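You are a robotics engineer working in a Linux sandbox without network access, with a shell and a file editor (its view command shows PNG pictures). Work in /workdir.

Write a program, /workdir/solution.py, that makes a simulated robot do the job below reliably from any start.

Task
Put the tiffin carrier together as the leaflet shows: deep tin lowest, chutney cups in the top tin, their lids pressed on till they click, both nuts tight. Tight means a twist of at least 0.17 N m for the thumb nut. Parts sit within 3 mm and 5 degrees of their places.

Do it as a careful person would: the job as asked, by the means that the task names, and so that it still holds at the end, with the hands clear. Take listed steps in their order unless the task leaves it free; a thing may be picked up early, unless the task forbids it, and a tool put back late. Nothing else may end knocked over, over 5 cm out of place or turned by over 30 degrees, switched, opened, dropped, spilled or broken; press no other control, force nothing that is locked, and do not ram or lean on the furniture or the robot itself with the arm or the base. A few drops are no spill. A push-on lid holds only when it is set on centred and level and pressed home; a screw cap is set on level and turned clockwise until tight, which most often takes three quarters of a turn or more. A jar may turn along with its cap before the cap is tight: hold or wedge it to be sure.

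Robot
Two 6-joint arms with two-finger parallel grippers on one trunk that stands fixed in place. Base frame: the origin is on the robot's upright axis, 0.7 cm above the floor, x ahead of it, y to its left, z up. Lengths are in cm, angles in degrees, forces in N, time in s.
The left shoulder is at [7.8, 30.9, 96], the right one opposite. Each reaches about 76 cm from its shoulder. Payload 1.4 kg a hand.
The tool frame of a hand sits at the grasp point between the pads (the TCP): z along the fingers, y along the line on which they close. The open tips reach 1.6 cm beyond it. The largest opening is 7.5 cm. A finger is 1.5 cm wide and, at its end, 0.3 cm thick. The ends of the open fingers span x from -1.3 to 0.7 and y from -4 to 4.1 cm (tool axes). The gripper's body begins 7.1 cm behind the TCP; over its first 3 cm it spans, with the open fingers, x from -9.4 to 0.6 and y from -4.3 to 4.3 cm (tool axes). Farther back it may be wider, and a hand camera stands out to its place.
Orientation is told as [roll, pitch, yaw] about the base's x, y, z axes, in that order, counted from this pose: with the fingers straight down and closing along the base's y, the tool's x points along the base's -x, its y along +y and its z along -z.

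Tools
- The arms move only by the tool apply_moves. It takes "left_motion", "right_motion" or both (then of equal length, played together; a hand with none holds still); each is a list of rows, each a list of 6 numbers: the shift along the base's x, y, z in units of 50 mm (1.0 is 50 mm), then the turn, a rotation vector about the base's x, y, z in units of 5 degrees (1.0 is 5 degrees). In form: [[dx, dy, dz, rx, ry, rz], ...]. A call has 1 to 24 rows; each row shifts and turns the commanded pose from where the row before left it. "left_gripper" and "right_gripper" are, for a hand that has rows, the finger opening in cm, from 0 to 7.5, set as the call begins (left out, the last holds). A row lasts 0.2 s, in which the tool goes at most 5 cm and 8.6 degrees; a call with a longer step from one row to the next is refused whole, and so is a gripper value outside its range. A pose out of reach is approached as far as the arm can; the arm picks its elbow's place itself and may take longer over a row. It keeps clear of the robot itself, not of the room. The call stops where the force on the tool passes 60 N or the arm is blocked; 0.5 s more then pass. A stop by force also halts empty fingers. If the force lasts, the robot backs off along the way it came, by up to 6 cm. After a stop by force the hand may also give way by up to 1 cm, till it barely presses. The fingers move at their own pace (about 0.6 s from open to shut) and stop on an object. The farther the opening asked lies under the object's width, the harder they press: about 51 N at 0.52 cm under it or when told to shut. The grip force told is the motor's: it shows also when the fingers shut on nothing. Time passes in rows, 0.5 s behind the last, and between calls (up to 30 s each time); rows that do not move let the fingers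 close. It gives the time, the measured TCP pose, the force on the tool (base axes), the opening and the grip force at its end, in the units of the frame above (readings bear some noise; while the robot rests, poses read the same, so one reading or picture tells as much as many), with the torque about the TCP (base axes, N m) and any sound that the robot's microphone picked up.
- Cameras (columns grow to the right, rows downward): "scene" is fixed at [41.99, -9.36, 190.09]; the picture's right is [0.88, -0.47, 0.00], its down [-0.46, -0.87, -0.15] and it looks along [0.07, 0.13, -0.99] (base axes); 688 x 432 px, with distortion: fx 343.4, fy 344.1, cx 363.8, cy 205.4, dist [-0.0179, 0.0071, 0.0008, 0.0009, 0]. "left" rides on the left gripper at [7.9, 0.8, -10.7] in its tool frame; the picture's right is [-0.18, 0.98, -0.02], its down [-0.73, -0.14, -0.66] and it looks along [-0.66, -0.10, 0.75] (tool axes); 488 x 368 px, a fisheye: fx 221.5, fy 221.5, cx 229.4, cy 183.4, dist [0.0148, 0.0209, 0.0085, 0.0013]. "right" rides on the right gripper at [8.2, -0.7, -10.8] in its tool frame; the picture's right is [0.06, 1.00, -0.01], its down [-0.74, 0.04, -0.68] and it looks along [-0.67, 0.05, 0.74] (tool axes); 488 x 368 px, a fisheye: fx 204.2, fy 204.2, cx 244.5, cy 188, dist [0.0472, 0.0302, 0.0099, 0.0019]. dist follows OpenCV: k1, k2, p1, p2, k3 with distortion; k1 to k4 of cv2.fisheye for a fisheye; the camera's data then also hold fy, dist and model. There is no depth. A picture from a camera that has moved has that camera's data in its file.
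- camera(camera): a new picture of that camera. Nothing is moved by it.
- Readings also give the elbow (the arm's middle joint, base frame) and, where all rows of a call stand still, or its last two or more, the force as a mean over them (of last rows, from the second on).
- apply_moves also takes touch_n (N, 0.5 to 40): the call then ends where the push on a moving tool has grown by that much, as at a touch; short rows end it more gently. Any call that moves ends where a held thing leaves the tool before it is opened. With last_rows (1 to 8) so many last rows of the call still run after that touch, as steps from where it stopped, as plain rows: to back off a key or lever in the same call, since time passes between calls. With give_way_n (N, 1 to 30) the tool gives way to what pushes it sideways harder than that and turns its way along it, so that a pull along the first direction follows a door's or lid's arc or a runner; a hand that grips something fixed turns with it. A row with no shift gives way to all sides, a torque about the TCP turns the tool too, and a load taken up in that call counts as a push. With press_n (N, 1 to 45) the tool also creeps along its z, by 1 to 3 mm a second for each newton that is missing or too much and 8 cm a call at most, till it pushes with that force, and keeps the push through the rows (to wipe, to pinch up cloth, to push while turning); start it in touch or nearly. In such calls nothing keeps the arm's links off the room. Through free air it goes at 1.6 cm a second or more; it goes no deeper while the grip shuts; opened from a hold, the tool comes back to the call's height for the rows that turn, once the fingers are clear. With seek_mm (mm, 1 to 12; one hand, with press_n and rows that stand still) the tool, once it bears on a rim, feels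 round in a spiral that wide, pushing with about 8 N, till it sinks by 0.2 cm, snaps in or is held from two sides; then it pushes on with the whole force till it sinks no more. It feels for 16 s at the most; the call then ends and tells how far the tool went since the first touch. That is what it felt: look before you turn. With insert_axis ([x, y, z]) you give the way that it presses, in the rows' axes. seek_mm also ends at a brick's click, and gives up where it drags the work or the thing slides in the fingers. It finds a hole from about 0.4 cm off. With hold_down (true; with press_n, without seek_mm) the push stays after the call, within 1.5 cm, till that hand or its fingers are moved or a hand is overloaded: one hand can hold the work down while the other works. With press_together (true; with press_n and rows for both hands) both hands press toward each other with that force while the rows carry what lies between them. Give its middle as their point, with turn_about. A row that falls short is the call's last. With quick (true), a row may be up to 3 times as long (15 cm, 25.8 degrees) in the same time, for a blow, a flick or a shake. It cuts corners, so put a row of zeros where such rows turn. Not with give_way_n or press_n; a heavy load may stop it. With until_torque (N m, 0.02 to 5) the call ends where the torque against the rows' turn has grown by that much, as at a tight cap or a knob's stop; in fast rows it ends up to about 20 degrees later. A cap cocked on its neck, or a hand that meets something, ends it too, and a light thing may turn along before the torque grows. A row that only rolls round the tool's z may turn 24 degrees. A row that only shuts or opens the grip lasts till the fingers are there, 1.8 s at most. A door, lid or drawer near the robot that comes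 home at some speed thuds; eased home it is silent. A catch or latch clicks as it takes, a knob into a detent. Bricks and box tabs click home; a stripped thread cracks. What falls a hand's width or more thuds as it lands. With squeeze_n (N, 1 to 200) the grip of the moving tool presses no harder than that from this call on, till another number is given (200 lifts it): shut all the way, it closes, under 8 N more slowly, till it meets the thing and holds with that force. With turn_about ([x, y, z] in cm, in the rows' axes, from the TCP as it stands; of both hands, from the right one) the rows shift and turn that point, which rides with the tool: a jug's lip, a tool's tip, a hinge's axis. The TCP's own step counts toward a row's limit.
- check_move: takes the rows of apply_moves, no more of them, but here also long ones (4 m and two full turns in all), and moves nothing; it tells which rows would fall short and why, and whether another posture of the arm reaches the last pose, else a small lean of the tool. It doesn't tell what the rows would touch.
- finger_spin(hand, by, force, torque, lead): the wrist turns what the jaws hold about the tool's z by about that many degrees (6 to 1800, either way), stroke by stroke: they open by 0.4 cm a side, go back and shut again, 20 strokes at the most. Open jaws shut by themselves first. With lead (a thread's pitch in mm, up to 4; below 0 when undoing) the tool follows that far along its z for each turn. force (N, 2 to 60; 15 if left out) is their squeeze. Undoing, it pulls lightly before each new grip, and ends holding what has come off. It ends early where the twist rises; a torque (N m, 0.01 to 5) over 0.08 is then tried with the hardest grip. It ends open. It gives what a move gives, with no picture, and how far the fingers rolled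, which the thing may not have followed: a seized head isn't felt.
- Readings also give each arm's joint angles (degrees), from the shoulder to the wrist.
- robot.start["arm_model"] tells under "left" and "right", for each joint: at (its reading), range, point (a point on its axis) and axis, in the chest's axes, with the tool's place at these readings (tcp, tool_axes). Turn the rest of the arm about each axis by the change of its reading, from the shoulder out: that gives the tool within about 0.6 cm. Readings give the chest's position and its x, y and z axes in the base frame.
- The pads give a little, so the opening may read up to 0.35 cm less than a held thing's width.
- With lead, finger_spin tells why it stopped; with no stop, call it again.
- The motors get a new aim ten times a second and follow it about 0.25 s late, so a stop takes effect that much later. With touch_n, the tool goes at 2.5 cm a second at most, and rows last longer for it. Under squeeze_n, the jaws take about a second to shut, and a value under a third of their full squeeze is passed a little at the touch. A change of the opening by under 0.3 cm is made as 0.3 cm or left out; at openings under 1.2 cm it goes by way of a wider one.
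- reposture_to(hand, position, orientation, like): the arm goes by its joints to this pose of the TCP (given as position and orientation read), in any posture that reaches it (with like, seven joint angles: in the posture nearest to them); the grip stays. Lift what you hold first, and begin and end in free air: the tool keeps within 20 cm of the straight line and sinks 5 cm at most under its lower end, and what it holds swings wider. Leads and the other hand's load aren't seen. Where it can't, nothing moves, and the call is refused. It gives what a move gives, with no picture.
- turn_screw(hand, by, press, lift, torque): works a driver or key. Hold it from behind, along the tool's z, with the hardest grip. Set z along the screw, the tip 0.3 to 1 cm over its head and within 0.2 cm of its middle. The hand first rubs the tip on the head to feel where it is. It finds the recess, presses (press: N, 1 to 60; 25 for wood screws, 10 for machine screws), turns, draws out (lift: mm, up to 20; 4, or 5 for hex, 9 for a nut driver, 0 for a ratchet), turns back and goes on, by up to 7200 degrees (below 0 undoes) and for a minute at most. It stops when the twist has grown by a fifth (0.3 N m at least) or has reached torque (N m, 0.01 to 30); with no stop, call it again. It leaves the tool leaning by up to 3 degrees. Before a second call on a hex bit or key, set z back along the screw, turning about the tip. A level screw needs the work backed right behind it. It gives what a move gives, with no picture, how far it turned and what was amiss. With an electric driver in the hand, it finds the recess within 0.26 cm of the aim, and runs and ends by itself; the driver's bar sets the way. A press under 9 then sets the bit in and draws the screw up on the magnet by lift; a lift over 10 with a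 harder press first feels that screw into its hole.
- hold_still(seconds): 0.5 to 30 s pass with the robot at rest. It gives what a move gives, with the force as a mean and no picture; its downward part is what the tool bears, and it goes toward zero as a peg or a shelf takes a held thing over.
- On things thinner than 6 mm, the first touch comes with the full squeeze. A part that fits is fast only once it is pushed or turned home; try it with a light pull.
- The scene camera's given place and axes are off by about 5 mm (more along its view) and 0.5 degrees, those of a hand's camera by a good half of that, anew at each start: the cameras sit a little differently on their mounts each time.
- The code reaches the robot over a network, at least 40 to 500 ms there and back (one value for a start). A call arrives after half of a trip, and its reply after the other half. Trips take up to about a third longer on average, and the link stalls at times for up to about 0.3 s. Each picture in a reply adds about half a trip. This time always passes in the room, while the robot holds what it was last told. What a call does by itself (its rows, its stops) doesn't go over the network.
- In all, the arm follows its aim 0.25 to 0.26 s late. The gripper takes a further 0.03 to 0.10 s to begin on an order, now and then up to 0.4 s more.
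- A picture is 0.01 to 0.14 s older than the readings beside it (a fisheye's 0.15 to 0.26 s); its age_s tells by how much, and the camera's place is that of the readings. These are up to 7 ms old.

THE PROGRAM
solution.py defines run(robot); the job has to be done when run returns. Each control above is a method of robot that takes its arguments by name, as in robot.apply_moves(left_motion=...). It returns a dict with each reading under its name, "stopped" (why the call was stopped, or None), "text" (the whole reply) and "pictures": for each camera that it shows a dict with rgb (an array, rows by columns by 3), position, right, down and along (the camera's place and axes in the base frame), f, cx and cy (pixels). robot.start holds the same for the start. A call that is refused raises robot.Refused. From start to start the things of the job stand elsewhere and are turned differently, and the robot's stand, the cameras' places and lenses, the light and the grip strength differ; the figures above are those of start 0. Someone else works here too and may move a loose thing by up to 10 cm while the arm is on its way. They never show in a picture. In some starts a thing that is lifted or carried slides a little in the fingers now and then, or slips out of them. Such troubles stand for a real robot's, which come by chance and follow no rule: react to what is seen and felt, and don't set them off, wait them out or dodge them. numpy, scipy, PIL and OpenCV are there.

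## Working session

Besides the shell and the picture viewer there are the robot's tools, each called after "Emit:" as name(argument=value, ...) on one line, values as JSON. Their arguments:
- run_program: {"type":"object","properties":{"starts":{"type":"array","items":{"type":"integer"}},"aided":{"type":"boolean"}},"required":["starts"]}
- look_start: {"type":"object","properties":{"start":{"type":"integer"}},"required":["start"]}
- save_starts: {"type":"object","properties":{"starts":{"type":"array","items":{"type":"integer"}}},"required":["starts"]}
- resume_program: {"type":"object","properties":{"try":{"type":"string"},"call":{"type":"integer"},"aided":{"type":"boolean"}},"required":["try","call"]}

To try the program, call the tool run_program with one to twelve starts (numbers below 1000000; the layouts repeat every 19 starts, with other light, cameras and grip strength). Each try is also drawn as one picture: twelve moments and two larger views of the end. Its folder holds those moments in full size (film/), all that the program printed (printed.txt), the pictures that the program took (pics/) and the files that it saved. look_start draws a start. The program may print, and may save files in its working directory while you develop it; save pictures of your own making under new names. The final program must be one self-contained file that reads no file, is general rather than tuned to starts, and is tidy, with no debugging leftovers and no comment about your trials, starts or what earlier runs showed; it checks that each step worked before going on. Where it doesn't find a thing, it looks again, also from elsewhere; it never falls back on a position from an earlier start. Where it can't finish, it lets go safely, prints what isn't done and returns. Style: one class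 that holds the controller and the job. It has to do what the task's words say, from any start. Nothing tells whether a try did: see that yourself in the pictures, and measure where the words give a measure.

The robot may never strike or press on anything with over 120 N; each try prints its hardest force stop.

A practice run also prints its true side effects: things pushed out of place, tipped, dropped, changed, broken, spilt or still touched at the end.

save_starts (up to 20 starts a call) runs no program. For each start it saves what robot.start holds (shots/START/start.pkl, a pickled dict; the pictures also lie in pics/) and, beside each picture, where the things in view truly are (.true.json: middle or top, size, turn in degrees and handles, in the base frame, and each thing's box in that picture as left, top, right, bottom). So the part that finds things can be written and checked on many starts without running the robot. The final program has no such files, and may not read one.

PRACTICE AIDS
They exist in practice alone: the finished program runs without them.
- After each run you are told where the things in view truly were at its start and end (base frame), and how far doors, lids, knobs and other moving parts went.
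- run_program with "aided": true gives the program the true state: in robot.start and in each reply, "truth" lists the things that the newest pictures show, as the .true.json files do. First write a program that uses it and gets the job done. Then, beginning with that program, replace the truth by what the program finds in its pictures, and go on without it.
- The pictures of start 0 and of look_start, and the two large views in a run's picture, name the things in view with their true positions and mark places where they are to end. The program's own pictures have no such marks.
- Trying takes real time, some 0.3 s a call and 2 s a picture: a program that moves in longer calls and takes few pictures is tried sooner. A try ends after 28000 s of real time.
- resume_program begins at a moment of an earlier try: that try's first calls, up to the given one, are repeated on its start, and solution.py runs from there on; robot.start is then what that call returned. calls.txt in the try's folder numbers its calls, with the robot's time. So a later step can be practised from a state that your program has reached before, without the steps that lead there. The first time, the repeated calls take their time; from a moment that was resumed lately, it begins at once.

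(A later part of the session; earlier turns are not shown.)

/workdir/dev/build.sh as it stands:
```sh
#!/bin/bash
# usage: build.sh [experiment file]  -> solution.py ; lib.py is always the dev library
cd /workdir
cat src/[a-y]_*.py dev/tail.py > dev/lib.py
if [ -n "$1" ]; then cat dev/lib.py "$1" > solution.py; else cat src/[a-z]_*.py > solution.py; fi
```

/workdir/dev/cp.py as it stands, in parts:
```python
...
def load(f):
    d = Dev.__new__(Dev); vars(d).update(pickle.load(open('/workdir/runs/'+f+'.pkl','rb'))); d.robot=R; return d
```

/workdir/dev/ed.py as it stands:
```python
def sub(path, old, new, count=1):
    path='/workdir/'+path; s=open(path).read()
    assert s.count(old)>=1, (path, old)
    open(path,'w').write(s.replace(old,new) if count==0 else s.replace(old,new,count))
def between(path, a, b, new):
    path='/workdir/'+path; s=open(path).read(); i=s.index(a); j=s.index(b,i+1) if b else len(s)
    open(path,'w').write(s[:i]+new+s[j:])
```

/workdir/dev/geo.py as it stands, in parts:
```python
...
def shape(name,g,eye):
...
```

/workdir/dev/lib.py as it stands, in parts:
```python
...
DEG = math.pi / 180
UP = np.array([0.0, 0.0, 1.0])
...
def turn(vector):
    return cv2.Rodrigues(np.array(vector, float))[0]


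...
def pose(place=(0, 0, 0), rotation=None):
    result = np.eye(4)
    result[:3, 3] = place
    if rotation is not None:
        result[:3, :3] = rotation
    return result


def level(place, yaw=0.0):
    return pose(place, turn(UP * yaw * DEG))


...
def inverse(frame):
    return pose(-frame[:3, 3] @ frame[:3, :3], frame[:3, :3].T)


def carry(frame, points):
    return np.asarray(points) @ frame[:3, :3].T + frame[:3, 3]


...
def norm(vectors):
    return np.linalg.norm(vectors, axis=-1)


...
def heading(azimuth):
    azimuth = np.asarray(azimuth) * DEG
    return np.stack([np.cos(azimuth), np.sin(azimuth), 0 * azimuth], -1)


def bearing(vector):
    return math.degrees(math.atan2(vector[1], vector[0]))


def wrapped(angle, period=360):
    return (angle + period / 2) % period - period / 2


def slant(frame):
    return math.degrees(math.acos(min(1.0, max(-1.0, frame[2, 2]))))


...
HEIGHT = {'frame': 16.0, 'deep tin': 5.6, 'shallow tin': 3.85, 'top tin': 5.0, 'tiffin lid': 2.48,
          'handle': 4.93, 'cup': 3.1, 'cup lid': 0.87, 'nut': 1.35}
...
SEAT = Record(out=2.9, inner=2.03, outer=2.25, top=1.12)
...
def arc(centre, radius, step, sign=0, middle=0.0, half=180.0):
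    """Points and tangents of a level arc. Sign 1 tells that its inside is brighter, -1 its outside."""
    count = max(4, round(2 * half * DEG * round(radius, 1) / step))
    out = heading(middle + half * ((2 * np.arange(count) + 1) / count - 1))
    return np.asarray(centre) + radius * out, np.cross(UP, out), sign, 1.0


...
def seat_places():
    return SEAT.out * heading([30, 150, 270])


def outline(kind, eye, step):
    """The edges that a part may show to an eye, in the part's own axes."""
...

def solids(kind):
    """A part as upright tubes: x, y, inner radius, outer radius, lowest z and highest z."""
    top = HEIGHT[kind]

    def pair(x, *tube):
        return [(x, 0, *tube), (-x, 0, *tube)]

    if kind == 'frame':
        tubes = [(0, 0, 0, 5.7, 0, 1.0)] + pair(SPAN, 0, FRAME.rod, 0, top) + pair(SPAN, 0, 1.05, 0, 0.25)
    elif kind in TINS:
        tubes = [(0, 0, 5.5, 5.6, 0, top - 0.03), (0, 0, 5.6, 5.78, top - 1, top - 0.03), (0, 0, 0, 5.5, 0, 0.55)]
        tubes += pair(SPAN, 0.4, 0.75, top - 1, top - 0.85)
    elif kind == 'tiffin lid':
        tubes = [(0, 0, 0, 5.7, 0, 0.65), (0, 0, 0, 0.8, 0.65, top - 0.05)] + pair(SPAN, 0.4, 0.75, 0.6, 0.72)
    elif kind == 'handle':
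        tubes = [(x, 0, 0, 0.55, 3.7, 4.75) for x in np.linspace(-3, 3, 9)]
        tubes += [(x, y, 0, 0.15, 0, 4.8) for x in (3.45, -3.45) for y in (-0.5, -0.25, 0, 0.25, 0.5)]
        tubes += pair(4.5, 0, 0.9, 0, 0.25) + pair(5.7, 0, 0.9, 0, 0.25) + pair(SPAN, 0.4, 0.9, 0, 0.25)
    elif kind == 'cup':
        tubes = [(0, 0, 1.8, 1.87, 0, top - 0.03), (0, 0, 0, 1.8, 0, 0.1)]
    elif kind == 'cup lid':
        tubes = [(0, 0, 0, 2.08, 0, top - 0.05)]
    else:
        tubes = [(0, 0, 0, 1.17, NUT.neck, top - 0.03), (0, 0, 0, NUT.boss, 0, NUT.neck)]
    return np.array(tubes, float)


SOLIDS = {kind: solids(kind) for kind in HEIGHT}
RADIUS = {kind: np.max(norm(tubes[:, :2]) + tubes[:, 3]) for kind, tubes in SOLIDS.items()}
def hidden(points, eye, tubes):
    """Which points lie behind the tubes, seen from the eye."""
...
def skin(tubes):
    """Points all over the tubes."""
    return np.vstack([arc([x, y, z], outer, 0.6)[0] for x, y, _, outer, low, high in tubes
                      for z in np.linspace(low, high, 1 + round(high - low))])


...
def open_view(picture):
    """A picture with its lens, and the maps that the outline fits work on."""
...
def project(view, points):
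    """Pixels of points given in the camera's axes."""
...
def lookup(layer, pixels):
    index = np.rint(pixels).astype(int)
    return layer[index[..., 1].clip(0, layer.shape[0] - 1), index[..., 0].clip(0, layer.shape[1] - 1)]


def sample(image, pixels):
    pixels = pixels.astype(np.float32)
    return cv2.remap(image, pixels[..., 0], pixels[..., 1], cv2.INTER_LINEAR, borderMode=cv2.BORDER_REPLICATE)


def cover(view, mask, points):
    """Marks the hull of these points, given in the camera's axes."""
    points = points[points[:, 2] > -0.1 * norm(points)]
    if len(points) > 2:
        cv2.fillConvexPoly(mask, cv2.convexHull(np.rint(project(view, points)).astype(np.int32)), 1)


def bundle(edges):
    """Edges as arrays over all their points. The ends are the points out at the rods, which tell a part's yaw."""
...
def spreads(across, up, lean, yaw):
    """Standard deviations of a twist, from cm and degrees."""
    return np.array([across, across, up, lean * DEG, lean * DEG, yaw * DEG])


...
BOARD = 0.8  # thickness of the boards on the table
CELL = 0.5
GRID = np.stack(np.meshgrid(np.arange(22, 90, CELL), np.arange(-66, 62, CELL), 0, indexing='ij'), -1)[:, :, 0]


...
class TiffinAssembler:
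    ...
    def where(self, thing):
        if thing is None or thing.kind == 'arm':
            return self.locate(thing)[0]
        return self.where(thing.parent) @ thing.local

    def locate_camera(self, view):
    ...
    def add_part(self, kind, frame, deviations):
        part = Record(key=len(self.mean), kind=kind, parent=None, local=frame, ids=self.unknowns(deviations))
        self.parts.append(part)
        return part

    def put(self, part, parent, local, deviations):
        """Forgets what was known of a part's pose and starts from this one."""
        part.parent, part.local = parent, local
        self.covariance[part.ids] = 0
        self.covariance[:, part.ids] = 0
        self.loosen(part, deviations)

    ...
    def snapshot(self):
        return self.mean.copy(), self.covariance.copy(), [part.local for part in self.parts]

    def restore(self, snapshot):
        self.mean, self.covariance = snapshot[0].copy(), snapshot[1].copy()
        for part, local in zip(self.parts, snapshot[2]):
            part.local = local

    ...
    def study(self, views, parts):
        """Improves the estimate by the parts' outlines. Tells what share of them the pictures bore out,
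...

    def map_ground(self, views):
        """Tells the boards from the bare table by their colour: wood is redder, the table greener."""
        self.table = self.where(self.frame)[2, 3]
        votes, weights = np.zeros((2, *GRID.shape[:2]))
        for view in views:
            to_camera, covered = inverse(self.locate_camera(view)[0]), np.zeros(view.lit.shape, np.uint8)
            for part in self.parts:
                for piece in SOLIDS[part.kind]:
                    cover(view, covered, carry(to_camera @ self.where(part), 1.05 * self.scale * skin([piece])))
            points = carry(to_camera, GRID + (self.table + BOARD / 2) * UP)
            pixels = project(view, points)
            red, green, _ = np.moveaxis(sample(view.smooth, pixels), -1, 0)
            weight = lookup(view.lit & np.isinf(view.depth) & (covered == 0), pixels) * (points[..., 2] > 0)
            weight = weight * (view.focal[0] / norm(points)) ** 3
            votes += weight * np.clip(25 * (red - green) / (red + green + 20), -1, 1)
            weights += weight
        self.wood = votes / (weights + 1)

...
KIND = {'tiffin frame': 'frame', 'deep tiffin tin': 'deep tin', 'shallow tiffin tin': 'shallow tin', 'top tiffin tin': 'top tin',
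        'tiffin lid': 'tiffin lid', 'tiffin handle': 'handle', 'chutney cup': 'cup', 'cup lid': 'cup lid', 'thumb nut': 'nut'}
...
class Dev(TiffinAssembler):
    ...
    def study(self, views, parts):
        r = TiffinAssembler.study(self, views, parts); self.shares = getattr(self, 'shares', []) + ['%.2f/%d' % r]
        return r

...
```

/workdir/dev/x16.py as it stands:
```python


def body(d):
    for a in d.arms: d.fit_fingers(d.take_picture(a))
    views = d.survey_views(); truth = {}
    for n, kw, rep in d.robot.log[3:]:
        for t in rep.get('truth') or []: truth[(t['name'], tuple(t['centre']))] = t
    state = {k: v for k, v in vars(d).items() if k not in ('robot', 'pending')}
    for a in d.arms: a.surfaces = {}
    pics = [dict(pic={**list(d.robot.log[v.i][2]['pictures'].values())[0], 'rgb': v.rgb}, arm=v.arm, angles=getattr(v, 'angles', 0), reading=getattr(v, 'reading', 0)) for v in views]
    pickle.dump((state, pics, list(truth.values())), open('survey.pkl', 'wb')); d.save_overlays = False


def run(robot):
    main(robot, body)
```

```bash
cd /workdir/dev; cat > /tmp/e.py <<'E'
from ed import *
sub('src/c_vision.py', """CELL = 0.5
GRID = np.stack(np.meshgrid(np.arange(22, 90, CELL), np.arange(-66, 62, CELL), 0, indexing='ij'), -1)[:, :, 0]
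""", """CELL = 0.25
GRID = np.stack(np.meshgrid(np.arange(18, 86, CELL), np.arange(-68, 72, CELL), 0, indexing='ij'), -1)[:, :, 0]


def likeness(flat, edges, yaws):
    \"\"\"For each cell of a picture laid flat, how well level edges fit around it, at the best of the yaws.\"\"\"
    along_y, along_x = (cv2.Sobel(flat, cv2.CV_32F, *order) / 8 for order in ((1, 0), (0, 1)))
    field = np.sum((along_x + 1j * along_y) ** 2, -1) / (np.sum(along_x ** 2 + along_y ** 2, -1) + 80)
    half, scores = int(norm(edges.points[:, :2]).max() / CELL) + 3, []
    for yaw in yaws:
        rotation, kernel = turn(UP * yaw * DEG), np.zeros((2 * half + 1, 2 * half + 1), np.complex64)
        cells = np.rint(edges.points @ rotation.T / CELL).astype(int) + half
        np.add.at(kernel, (cells[:, 0], cells[:, 1]), -(edges.tangents @ rotation.T @ [1, 1j, 0]) ** 2 / len(cells))
        scores.append(sum(cv2.filter2D(part(field).astype(np.float32), -1, part(kernel)) for part in (np.real, np.imag)))
    return np.max(scores, 0)
""")
sub('src/b_shapes.py', """def solids(kind):""", """def hallmark(kind):
    \"\"\"The level edges by which a part is first noticed from above: its rim, or the handle's bar.\"\"\"
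    edges = outline(kind, 1000 * UP, 0.1)
    return edges[4:6] if kind == 'handle' else edges[:1]


def solids(kind):""")
between('src/g_survey.py', "    def map_ground", None, '''    def mask_parts(self, view):
        """Marks where a picture shows neither the robot nor a part that is known."""
        to_camera, covered = inverse(self.locate_camera(view)[0]), np.zeros(view.lit.shape, np.uint8)
        for part in self.parts:
            for piece in SOLIDS[part.kind]:
                cover(view, covered, carry(to_camera @ self.where(part), self.scale * skin([piece])))
        view.bare = view.lit & np.isinf(view.depth) & (cv2.dilate(covered, np.ones((5, 5))) == 0)

    def lay_flat(self, view, z):
        """A picture laid onto a level plane, and for each cell how sharply it shows there."""
        points = carry(inverse(self.locate_camera(view)[0]), GRID + z * UP).astype(np.float32)
        pixels = project(view, points)
        seen = lookup(view.bare, pixels) & (points[..., 2] > 0)
        return sample(view.smooth, pixels), seen * (view.focal[0] / norm(points)) ** 2

    def map_ground(self, views):
        """Tells the boards from the bare table by their colour: wood is redder, the table greener."""
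        votes, weights = 0, 1
        for view in views:
            self.mask_parts(view)
            flat, weight = self.lay_flat(view, self.table + BOARD / 2)
            red, green = flat[..., 0], flat[..., 1]
            votes, weights = votes + weight * np.clip(25 * (red - green) / (red + green + 20), -1, 1), weights + weight
        self.wood = votes / weights

    def hints(self, kind, views, count):
        """Places where the pictures hint at a part of this kind, the likeliest first."""
        edges, votes, weights = bundle(hallmark(kind)), 0, 5
        edges.points *= self.scale
        for view in views:
            self.mask_parts(view)
            flat, weight = self.lay_flat(view, self.table + BOARD / 2 + edges.points[0, 2])
            score = cv2.dilate(likeness(flat, edges, range(0, 180, 12) if kind == 'handle' else [0]), np.ones((3, 3)))
            votes, weights = votes + weight * score, weights + weight
        score = cv2.GaussianBlur(votes / weights, (0, 0), 1)
        for _ in range(count):
            place = GRID[np.unravel_index(score.argmax(), score.shape)]
            self.hint_score = score.max()
            yield place + (self.table + BOARD / 2) * UP
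            score[norm(GRID - place) < 2.5] = 0

    def colour(self, part, points, views):
        """The shares of red, green and blue at these points of a part."""
        colours = []
        for view in views:
            frame = inverse(self.locate_camera(view)[0]) @ self.where(part)
            pixels = project(view, carry(frame, self.scale * points))
            seen = lookup(view.bare, pixels) & ~hidden(points, inverse(frame)[:3, 3] / self.scale, SOLIDS[part.kind])
            colours += list(lookup(view.smooth, pixels[seen]) + 8)
        return np.mean(colours / np.sum(colours, 1)[:, None], 0) if colours else np.full(3, 1 / 3)

    def best_views(self, views, place, count=4):
        """The pictures that show a place most sharply."""
        def sharpness(view):
            points = carry(inverse(self.locate_camera(view)[0]), place + 3 * heading(np.arange(0, 360, 45)))
            return np.mean(lookup(view.bare, project(view, points)) * view.focal[0] / norm(points))

        return sorted(views, key=sharpness, reverse=True)[:count]

    def try_at(self, part, place, views):
        """Fits a part at a place, turned or leaning in every way. Keeps the best fit and tells how good it is."""
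        if RADIUS[part.kind] > 5:
            guesses = [(level(place, yaw), spreads(0.8, 0.8, 2, 11)) for yaw in range(0, 180, 30)]
        else:
            guesses = [(level(place), spreads(0.5, 0.5, lean, 0)) for lean in (2, 12)]
            if part.kind == 'nut':
                guesses += [(pose(place + UP, turn(40 * DEG * heading(side))) @ pose(-UP), spreads(0.5, 0.5, 12, 0))
                            for side in range(0, 360, 45)]
        before, best, best_share = self.snapshot(), None, 0.0
        self.tried = []
        for frame, deviations in guesses:
            self.restore(before)
            self.put(part, None, frame, deviations)
            share = self.study(views, [part])[0]
            self.tried.append(share)
            if share >= 1.05 * best_share:
                best, best_share = self.snapshot(), share
        self.restore(best)
        return best_share
''')
E
python /tmp/e.py 2>&1 || (cp /tmp/e.py . && python e.py); ./build.sh dev/x16.py
cat > sv.py <<'E'
from lib import *
import glob, sys
class R: log=[0]; truth=None
def survey(k):
    state, pics, truth = pickle.load(open(f'/workdir/surveys/{k}.pkl', 'rb'))
    d = Dev.__new__(Dev); vars(d).update(state); d.robot = R(); d.robot.truth = truth; views = []; d.wood = np.zeros(GRID.shape[:2])
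    for p in pics:
        v = open_view(p['pic']); v.arm, v.angles, v.reading, v.depth, v.fits = p['arm'], p['angles'], p['reading'], p['depth'].astype(float), {}; views.append(v)
    return d, views
KS = sorted(int(f.split('/')[-1][:-4]) for f in glob.glob('/workdir/surveys/*.pkl'))
def nearest(d, place):
    t = min([t for t in d.robot.truth if t['name'] in KIND], key=lambda t: norm(place[:2] - t['centre'][:2])); e = norm(place[:2] - t['centre'][:2])
    return (KIND[t['name']] if e < 2.2 else '-'), e, t
E
cat > t32.py <<'E'
from sv import *
for k in map(int, sys.argv[1:]):
    d, views = survey(k); t0 = time.time()
    for kind in ('frame', 'top tin', 'tiffin lid', 'deep tin', 'shallow tin', 'handle') + ('cup lid',) * 3 + ('cup',) * 3 + ('nut',) * 3:
        for place in d.hints(kind, views[:1] if kind == 'frame' else views, 4):
            part = d.add_part(kind, level(place), spreads(1, 1, 1, 1)); snap = d.snapshot(); vs = d.best_views(views, place)
            share = d.try_at(part, place, vs); T = d.where(part); name, e, t = nearest(d, carry(T, HEIGHT[kind] / 2 * UP))
            if kind == 'top tin':
                ring = np.vstack([arc(s + SEAT.top * UP, 2.14, .3)[0] for s in seat_places()]); col = d.colour(part, ring, vs) - d.colour(part, ring * [-1, -1, 1], vs)
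            else: col = d.colour(part, arc(HEIGHT[kind] * UP, .6 * RADIUS[kind], .3)[0], vs)
            print(k, '%-11s %-11s' % (kind, name), 'OK' if name == kind else '  ', 'hint %.2f share %.2f' % (d.hint_score, share), np.array(d.tried), 'e %.1f z %.1f tilt %.0f/%d yaw %.0f' % (e, T[2, 3] - d.table, slant(T), t['tilt'], wrapped(bearing(T[:3, 0]) - t['yaw'], 360 if kind == 'top tin' else 180) * (RADIUS[kind] > 5)), (100 * col).round(0), '%.0fs' % (time.time() - t0))
            if name == kind:
                d.study([v for v in views if not any(v is w for w in vs)], [part])
                if kind == 'frame': d.frame = part
                d.table = d.where(d.frame)[2, 3]
                break
            d.restore(snap); d.parts.remove(part)
E
export OMP_NUM_THREADS=1; python t32.py 23 > /tmp/a.txt & python t32.py 12 > /tmp/b.txt; wait; cat /tmp/a.txt /tmp/b.txt
```

```text
Traceback (most recent call last):
  File "/tmp/e.py", line 1, in <module>
    from ed import *
ModuleNotFoundError: No module named 'ed'Traceback (most recent call last):
  File "/workdir/dev/e.py", line 2, in <module>
    sub('src/c_vision.py', """CELL = 0.5
    ~~~^^^^^^^^^^^^^^^^^^^^^^^^^^^^^^^^^
    GRID = np.stack(np.meshgrid(np.arange(22, 90, CELL), np.arange(-66, 62, CELL), 0, indexing='ij'), -1)[:, :, 0]
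    ^^^^^^^^^^^^^^^^^^^^^^^^^^^^^^^^^^^^^^^^^^^^^^^^^^^^^^^^^^^^^^^^^^^^^^^^^^^^^^^^^^^^^^^^^^^^^^^^^^^^^^^^^^^^^^
    ...<14 lines>...
        return np.max(scores, 0)
        ^^^^^^^^^^^^^^^^^^^^^^^^
    """)
    ^^^^
  File "/workdir/dev/ed.py", line 3, in sub
    assert s.count(old)>=1, (path, old)
           ^^^^^^^^^^^^^^^
AssertionError: ('/workdir/src/c_vision.py', "CELL = 0.5\nGRID = np.stack(np.meshgrid(np.arange(22, 90, CELL), np.arange(-66, 62, CELL), 0, indexing='ij'), -1)[:, :, 0]\n")
Traceback (most recent call last):
  File "/workdir/dev/t32.py", line 5, in <module>
    for place in d.hints(kind, views[:1] if kind == 'frame' else views, 4):
                 ^^^^^^^
AttributeError: 'Dev' object has no attribute 'hints'
Traceback (most recent call last):
  File "/workdir/dev/t32.py", line 5, in <module>
    for place in d.hints(kind, views[:1] if kind == 'frame' else views, 4):
                 ^^^^^^^
AttributeError: 'Dev' object has no attribute 'hints'
```

```bash
cd /workdir/dev; sed -i "0,/src\/c_vision.py/s//src\/d_estimate.py/" e.py; python e.py; ./build.sh dev/x16.py; export OMP_NUM_THREADS=1; python t32.py 23 > /tmp/a.txt & python t32.py 12 > /tmp/b.txt; wait; cat /tmp/a.txt /tmp/b.txt
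```

```text
Traceback (most recent call last):
  File "/workdir/dev/t32.py", line 6, in <module>
    part = d.add_part(kind, level(place), spreads(1, 1, 1, 1)); snap = d.snapshot(); vs = d.best_views(views, place)
                                                                                          ~~~~~~~~~~~~^^^^^^^^^^^^^^
  File "/workdir/dev/lib.py", line 1236, in best_views
    return sorted(views, key=sharpness, reverse=True)[:count]
           ~~~~~~^^^^^^^^^^^^^^^^^^^^^^^^^^^^^^^^^^^^
  File "/workdir/dev/lib.py", line 1234, in sharpness
    return np.mean(lookup(view.bare, project(view, points)) * view.focal[0] / norm(points))
                          ^^^^^^^^^
AttributeError: 'types.SimpleNamespace' object has no attribute 'bare'
Traceback (most recent call last):
  File "/workdir/dev/t32.py", line 6, in <module>
    part = d.add_part(kind, level(place), spreads(1, 1, 1, 1)); snap = d.snapshot(); vs = d.best_views(views, place)
                                                                                          ~~~~~~~~~~~~^^^^^^^^^^^^^^
  File "/workdir/dev/lib.py", line 1236, in best_views
    return sorted(views, key=sharpness, reverse=True)[:count]
           ~~~~~~^^^^^^^^^^^^^^^^^^^^^^^^^^^^^^^^^^^^
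  File "/workdir/dev/lib.py", line 1234, in sharpness
    return np.mean(lookup(view.bare, project(view, points)) * view.focal[0] / norm(points))
                          ^^^^^^^^^
AttributeError: 'types.SimpleNamespace' object has no attribute 'bare'
```

```bash
cd /workdir/dev; sed -i 's/t0 = time.time()$/t0 = time.time(); [d.mask_parts(v) for v in views]/' t32.py; export OMP_NUM_THREADS=1; python t32.py 23 > /tmp/a.txt & python t32.py 12 > /tmp/b.txt; wait; cat /tmp/a.txt /tmp/b.txt
```

```text
23 frame       shallow tin    hint 0.66 share 0.13 [0.13 0.05 0.13 0.11 0.08 0.11] e 0.2 z 0.4 tilt 0/0 yaw 39 [32. 35. 33.] 1s
23 frame       top tin        hint 0.62 share 0.17 [0.08 0.07 0.05 0.08 0.11 0.17] e 0.9 z -0.1 tilt 2/0 yaw 43 [33. 35. 32.] 2s
23 frame       frame       OK hint 0.51 share 0.74 [0.36 0.43 0.74 0.65 0.15 0.07] e 0.2 z 0.0 tilt 0/0 yaw -1 [34. 35. 31.] 2s
23 top tin     top tin     OK hint 0.64 share 0.49 [0.3  0.29 0.28 0.49 0.29 0.27] e 0.8 z 0.8 tilt 2/0 yaw -1 [-1.  2. -1.] 3s
23 tiffin lid  tiffin lid  OK hint 0.39 share 0.61 [0.42 0.41 0.61 0.61 0.42 0.42] e 1.1 z 0.3 tilt 4/5 yaw 0 [33. 34. 33.] 4s
23 deep tin    deep tin    OK hint 0.64 share 0.47 [0.29 0.29 0.29 0.47 0.3  0.29] e 0.9 z 0.7 tilt 1/0 yaw 1 [34. 33. 33.] 5s
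23 shallow tin shallow tin OK hint 0.70 share 0.62 [0.47 0.41 0.41 0.41 0.4  0.62] e 0.9 z 0.7 tilt 0/0 yaw -0 [34. 33. 33.] 6s
23 handle      -              hint 0.82 share 0.28 [0.02 0.03 0.16 0.28 0.04 0.02] e 6.2 z 0.2 tilt 3/48 yaw -56 [37. 35. 28.] 8s
23 handle      -              hint 0.82 share 0.16 [0.02 0.01 0.11 0.16 0.03 0.02] e 8.5 z 0.2 tilt 1/0 yaw 57 [38. 34. 28.] 9s
23 handle      -              hint 0.79 share 0.21 [0.01 0.02 0.18 0.21 0.08 0.03] e 6.0 z 0.3 tilt 1/48 yaw -56 [37. 35. 29.] 9s
23 handle      handle      OK hint 0.78 share 0.66 [0.06 0.03 0.42 0.66 0.19 0.06] e 0.8 z 0.5 tilt 2/0 yaw -1 [35. 34. 32.] 10s
23 cup lid     cup lid     OK hint 0.82 share 0.77 [0.77 0.75] e 0.8 z 0.1 tilt 0/0 yaw 0 [48. 31. 21.] 10s
23 cup lid     cup lid     OK hint 0.72 share 0.73 [0.73 0.73] e 0.8 z 0.6 tilt 1/0 yaw -0 [49. 30. 21.] 11s
23 cup lid     cup lid     OK hint 0.66 share 0.75 [0.75 0.75] e 0.8 z 0.6 tilt 1/0 yaw 0 [47. 30. 23.] 11s
23 cup         cup         OK hint 0.66 share 0.67 [0.67 0.66] e 0.9 z 0.1 tilt 1/0 yaw 0 [34. 33. 33.] 12s
23 cup         cup         OK hint 0.65 share 0.59 [0.59 0.57] e 0.9 z 0.8 tilt 0/0 yaw -0 [35. 33. 33.] 12s
23 cup         cup         OK hint 0.63 share 0.63 [0.63 0.63] e 0.8 z 0.1 tilt 0/0 yaw -0 [34. 33. 33.] 13s
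23 nut         nut         OK hint 0.62 share 0.59 [0.59 0.6  0.52 0.58 0.57 0.58 0.61 0.57 0.47 0.47] e 0.8 z 0.6 tilt 1/0 yaw 0 [36. 34. 30.] 14s
23 nut         -              hint 0.36 share 0.39 [0.34 0.35 0.32 0.29 0.36 0.28 0.39 0.41 0.28 0.3 ] e 34.5 z 0.7 tilt 36/0 yaw -0 [35. 32. 32.] 15s
23 nut         -              hint 0.35 share 0.32 [0.27 0.32 0.25 0.19 0.28 0.18 0.22 0.26 0.17 0.28] e 26.6 z 0.4 tilt 18/0 yaw -0 [41. 29. 30.] 15s
23 nut         nut         OK hint 0.32 share 0.52 [0.27 0.37 0.46 0.25 0.28 0.32 0.38 0.3  0.52 0.53] e 0.9 z 0.7 tilt 48/48 yaw 0 [39. 37. 24.] 15s
23 nut         -              hint 0.36 share 0.43 [0.32 0.36 0.28 0.29 0.3  0.21 0.38 0.43 0.31 0.29] e 34.1 z 1.3 tilt 44/0 yaw -0 [36. 32. 32.] 16s
23 nut         -              hint 0.35 share 0.28 [0.22 0.24 0.25 0.26 0.28 0.14 0.22 0.27 0.29 0.22] e 25.8 z 0.2 tilt 33/0 yaw -0 [35. 33. 32.] 17s
23 nut         -              hint 0.32 share 0.25 [0.25 0.25 0.12 0.25 0.19 0.2  0.15 0.1  0.17 0.13] e 5.6 z 0.7 tilt 1/0 yaw -0 [38. 34. 28.] 17s
23 nut         -              hint 0.30 share 0.20 [0.12 0.13 0.13 0.09 0.04 0.13 0.2  0.07 0.08 0.13] e 7.7 z 0.2 tilt 40/0 yaw 0 [41. 33. 26.] 18s
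12 frame       -              hint 0.54 share 0.24 [0.05 0.04 0.18 0.24 0.24 0.03] e 2.4 z 1.1 tilt 4/0 yaw 40 [35. 35. 31.] 1s
12 frame       -              hint 0.53 share 0.23 [0.16 0.1  0.17 0.13 0.23 0.11] e 3.3 z 0.1 tilt 3/0 yaw -12 [34. 35. 31.] 1s
12 frame       tiffin lid     hint 0.51 share 0.17 [0.12 0.05 0.17 0.17 0.16 0.14] e 1.0 z 0.1 tilt 2/0 yaw -69 [34. 34. 31.] 2s
12 frame       -              hint 0.48 share 0.09 [0.07 0.03 0.06 0.07 0.09 0.08] e 2.8 z 0.4 tilt 0/0 yaw -47 [32. 36. 32.] 3s
12 top tin     deep tin       hint 0.49 share 0.56 [0.33 0.32 0.56 0.33 0.34 0.34] e 0.2 z 0.7 tilt 0/0 yaw -180 [ 0.  0. -0.] 4s
12 top tin     top tin     OK hint 0.47 share 0.50 [0.39 0.42 0.45 0.46 0.5  0.39] e 0.3 z 0.3 tilt 1/0 yaw 179 [-0. -1.  1.] 4s
12 tiffin lid  -              hint 0.13 share 0.11 [0.06 0.07 0.1  0.11 0.09 0.07] e 4.7 z 0.9 tilt 1/36 yaw -65 [34. 35. 31.] 5s
12 tiffin lid  -              hint 0.12 share 0.07 [0.06 0.05 0.07 0.06 0.06 0.06] e 4.4 z 0.4 tilt 0/0 yaw -76 [34. 36. 30.] 5s
12 tiffin lid  -              hint 0.12 share 0.10 [0.08 0.09 0.1  0.09 0.06 0.09] e 5.9 z 0.4 tilt 0/0 yaw -76 [42. 34. 24.] 6s
12 tiffin lid  -              hint 0.11 share 0.06 [0.04 0.06 0.05 0.04 0.06 0.04] e 21.7 z 0.4 tilt 0/0 yaw 81 [36. 35. 30.] 6s
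12 deep tin    -              hint 0.15 share 0.16 [0.15 0.15 0.14 0.14 0.16 0.16] e 3.8 z 0.5 tilt 2/36 yaw -5 [34. 35. 31.] 7s
12 deep tin    -              hint 0.14 share 0.23 [0.23 0.22 0.2  0.2  0.22 0.22] e 6.2 z 1.6 tilt 2/0 yaw 44 [44. 33. 22.] 8s
12 deep tin    -              hint 0.12 share 0.07 [0.05 0.06 0.06 0.07 0.06 0.07] e 16.6 z 0.4 tilt 0/0 yaw -39 [36. 35. 29.] 8s
12 deep tin    -              hint 0.10 share 0.08 [0.06 0.08 0.07 0.07 0.07 0.07] e 5.1 z 0.4 tilt 0/0 yaw 74 [34. 36. 30.] 8s
12 shallow tin -              hint 0.15 share 0.17 [0.15 0.15 0.15 0.15 0.17 0.15] e 4.2 z 0.8 tilt 2/36 yaw -35 [34. 35. 31.] 9s
12 shallow tin -              hint 0.14 share 0.21 [0.16 0.21 0.16 0.17 0.17 0.18] e 6.4 z 1.6 tilt 6/0 yaw 74 [44. 33. 23.] 10s
12 shallow tin -              hint 0.12 share 0.06 [0.05 0.06 0.06 0.06 0.06 0.05] e 17.6 z 0.4 tilt 0/0 yaw 81 [36. 35. 29.] 10s
12 shallow tin -              hint 0.11 share 0.09 [0.07 0.08 0.08 0.09 0.07 0.07] e 4.7 z 0.4 tilt 0/0 yaw -46 [34. 36. 30.] 11s
12 handle      -              hint 0.46 share 0.26 [0.09 0.04 0.17 0.26 0.13 0.07] e 33.4 z 0.5 tilt 3/36 yaw -72 [37. 35. 28.] 13s
12 handle      -              hint 0.41 share 0.20 [0.08 0.08 0.2  0.21 0.12 0.09] e 30.9 z 0.4 tilt 0/36 yaw -83 [37. 35. 28.] 14s
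12 handle      -              hint 0.41 share 0.17 [0.11 0.05 0.08 0.17 0.07 0.05] e 21.0 z 0.4 tilt 0/36 yaw -65 [38. 35. 27.] 14s
12 handle      -              hint 0.39 share 0.13 [0.09 0.06 0.11 0.13 0.05 0.02] e 18.5 z 0.4 tilt 0/36 yaw -65 [37. 36. 27.] 14s
12 cup lid     -              hint 0.16 share 0.24 [0.24 0.23] e 6.3 z 0.4 tilt 0/36 yaw 0 [35. 34. 31.] 15s
12 cup lid     -              hint 0.13 share 0.21 [0.21 0.18] e 24.9 z 0.4 tilt 0/36 yaw 0 [41. 34. 24.] 15s
12 cup lid     -              hint 0.13 share 0.16 [0.15 0.16] e 16.8 z 0.4 tilt 2/0 yaw -0 [37. 34. 29.] 15s
12 cup lid     -              hint 0.12 share 0.21 [0.21 0.2 ] e 10.4 z 0.4 tilt 0/0 yaw 0 [35. 36. 29.] 15s
12 cup lid     -              hint 0.16 share 0.24 [0.24 0.23] e 6.3 z 0.4 tilt 0/36 yaw 0 [35. 34. 31.] 15s
12 cup lid     -              hint 0.13 share 0.21 [0.21 0.18] e 24.9 z 0.4 tilt 0/36 yaw 0 [41. 34. 24.] 16s
12 cup lid     -              hint 0.13 share 0.16 [0.15 0.16] e 16.8 z 0.4 tilt 2/0 yaw -0 [37. 34. 29.] 16s
12 cup lid     -              hint 0.12 share 0.21 [0.21 0.2 ] e 10.4 z 0.4 tilt 0/0 yaw 0 [35. 36. 29.] 16s
12 cup lid     -              hint 0.16 share 0.24 [0.24 0.23] e 6.3 z 0.4 tilt 0/36 yaw 0 [35. 34. 31.] 16s
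12 cup lid     -              hint 0.13 share 0.21 [0.21 0.18] e 24.9 z 0.4 tilt 0/36 yaw 0 [41. 34. 24.] 16s
12 cup lid     -              hint 0.13 share 0.16 [0.15 0.16] e 16.8 z 0.4 tilt 2/0 yaw -0 [37. 34. 29.] 16s
12 cup lid     -              hint 0.12 share 0.21 [0.21 0.2 ] e 10.4 z 0.4 tilt 0/0 yaw 0 [35. 36. 29.] 16s
12 cup         -              hint 0.16 share 0.15 [0.15 0.14] e 6.1 z 0.4 tilt 1/36 yaw 0 [34. 35. 31.] 17s
12 cup         -              hint 0.14 share 0.13 [0.13 0.07] e 16.6 z 0.3 tilt 1/0 yaw -0 [37. 34. 29.] 17s
12 cup         -              hint 0.13 share 0.11 [0.06 0.11] e 23.9 z 0.4 tilt 0/36 yaw 0 [41. 35. 24.] 17s
12 cup         -              hint 0.12 share 0.10 [0.09 0.1 ] e 7.2 z 0.4 tilt 0/0 yaw 0 [32. 37. 32.] 17s
12 cup         -              hint 0.16 share 0.15 [0.15 0.14] e 6.1 z 0.4 tilt 1/36 yaw 0 [34. 35. 31.] 18s
12 cup         -              hint 0.14 share 0.13 [0.13 0.07] e 16.6 z 0.3 tilt 1/0 yaw -0 [37. 34. 29.] 18s
12 cup         -              hint 0.13 share 0.11 [0.06 0.11] e 23.9 z 0.4 tilt 0/36 yaw 0 [41. 35. 24.] 18s
12 cup         -              hint 0.12 share 0.10 [0.09 0.1 ] e 7.2 z 0.4 tilt 0/0 yaw 0 [32. 37. 32.] 18s
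12 cup         -              hint 0.16 share 0.15 [0.15 0.14] e 6.1 z 0.4 tilt 1/36 yaw 0 [34. 35. 31.] 18s
12 cup         -              hint 0.14 share 0.13 [0.13 0.07] e 16.6 z 0.3 tilt 1/0 yaw -0 [37. 34. 29.] 18s
12 cup         -              hint 0.13 share 0.11 [0.06 0.11] e 23.9 z 0.4 tilt 0/36 yaw 0 [41. 35. 24.] 18s
12 cup         -              hint 0.12 share 0.10 [0.09 0.1 ] e 7.2 z 0.4 tilt 0/0 yaw 0 [32. 37. 32.] 19s
12 nut         -              hint 0.14 share 0.23 [0.23 0.23 0.17 0.22 0.23 0.18 0.1  0.15 0.22 0.17] e 6.7 z 0.6 tilt 0/36 yaw 0 [33. 35. 32.] 19s
12 nut         -              hint 0.13 share 0.27 [0.22 0.23 0.27 0.22 0.26 0.15 0.22 0.25 0.26 0.25] e 29.9 z 0.7 tilt 34/0 yaw 0 [38. 34. 28.] 20s
12 nut         -              hint 0.12 share 0.22 [0.18 0.2  0.11 0.21 0.22 0.18 0.12 0.15 0.19 0.18] e 4.2 z 0.6 tilt 42/0 yaw -0 [36. 34. 30.] 20s
12 nut         -              hint 0.12 share 0.23 [0.21 0.23 0.22 0.19 0.13 0.12 0.19 0.17 0.18 0.23] e 27.5 z 0.4 tilt 5/0 yaw -0 [40. 35. 25.] 20s
12 nut         -              hint 0.14 share 0.23 [0.23 0.23 0.17 0.22 0.23 0.18 0.1  0.15 0.22 0.17] e 6.7 z 0.6 tilt 0/36 yaw 0 [33. 35. 32.] 21s
12 nut         -              hint 0.13 share 0.27 [0.22 0.23 0.27 0.22 0.26 0.15 0.22 0.25 0.26 0.25] e 29.9 z 0.7 tilt 34/0 yaw 0 [38. 34. 28.] 21s
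12 nut         -              hint 0.12 share 0.22 [0.18 0.2  0.11 0.21 0.22 0.18 0.12 0.15 0.19 0.18] e 4.2 z 0.6 tilt 42/0 yaw -0 [36. 34. 30.] 22s
12 nut         -              hint 0.12 share 0.23 [0.21 0.23 0.22 0.19 0.13 0.12 0.19 0.17 0.18 0.23] e 27.5 z 0.4 tilt 5/0 yaw -0 [40. 35. 25.] 22s
12 nut         -              hint 0.14 share 0.23 [0.23 0.23 0.17 0.22 0.23 0.18 0.1  0.15 0.22 0.17] e 6.7 z 0.6 tilt 0/36 yaw 0 [33. 35. 32.] 23s
12 nut         -              hint 0.13 share 0.27 [0.22 0.23 0.27 0.22 0.26 0.15 0.22 0.25 0.26 0.25] e 29.9 z 0.7 tilt 34/0 yaw 0 [38. 34. 28.] 23s
12 nut         -              hint 0.12 share 0.22 [0.18 0.2  0.11 0.21 0.22 0.18 0.12 0.15 0.19 0.18] e 4.2 z 0.6 tilt 42/0 yaw -0 [36. 34. 30.] 24s
12 nut         -              hint 0.12 share 0.23 [0.21 0.23 0.22 0.19 0.13 0.12 0.19 0.17 0.18 0.23] e 27.5 z 0.4 tilt 5/0 yaw -0 [40. 35. 25.] 24s
```

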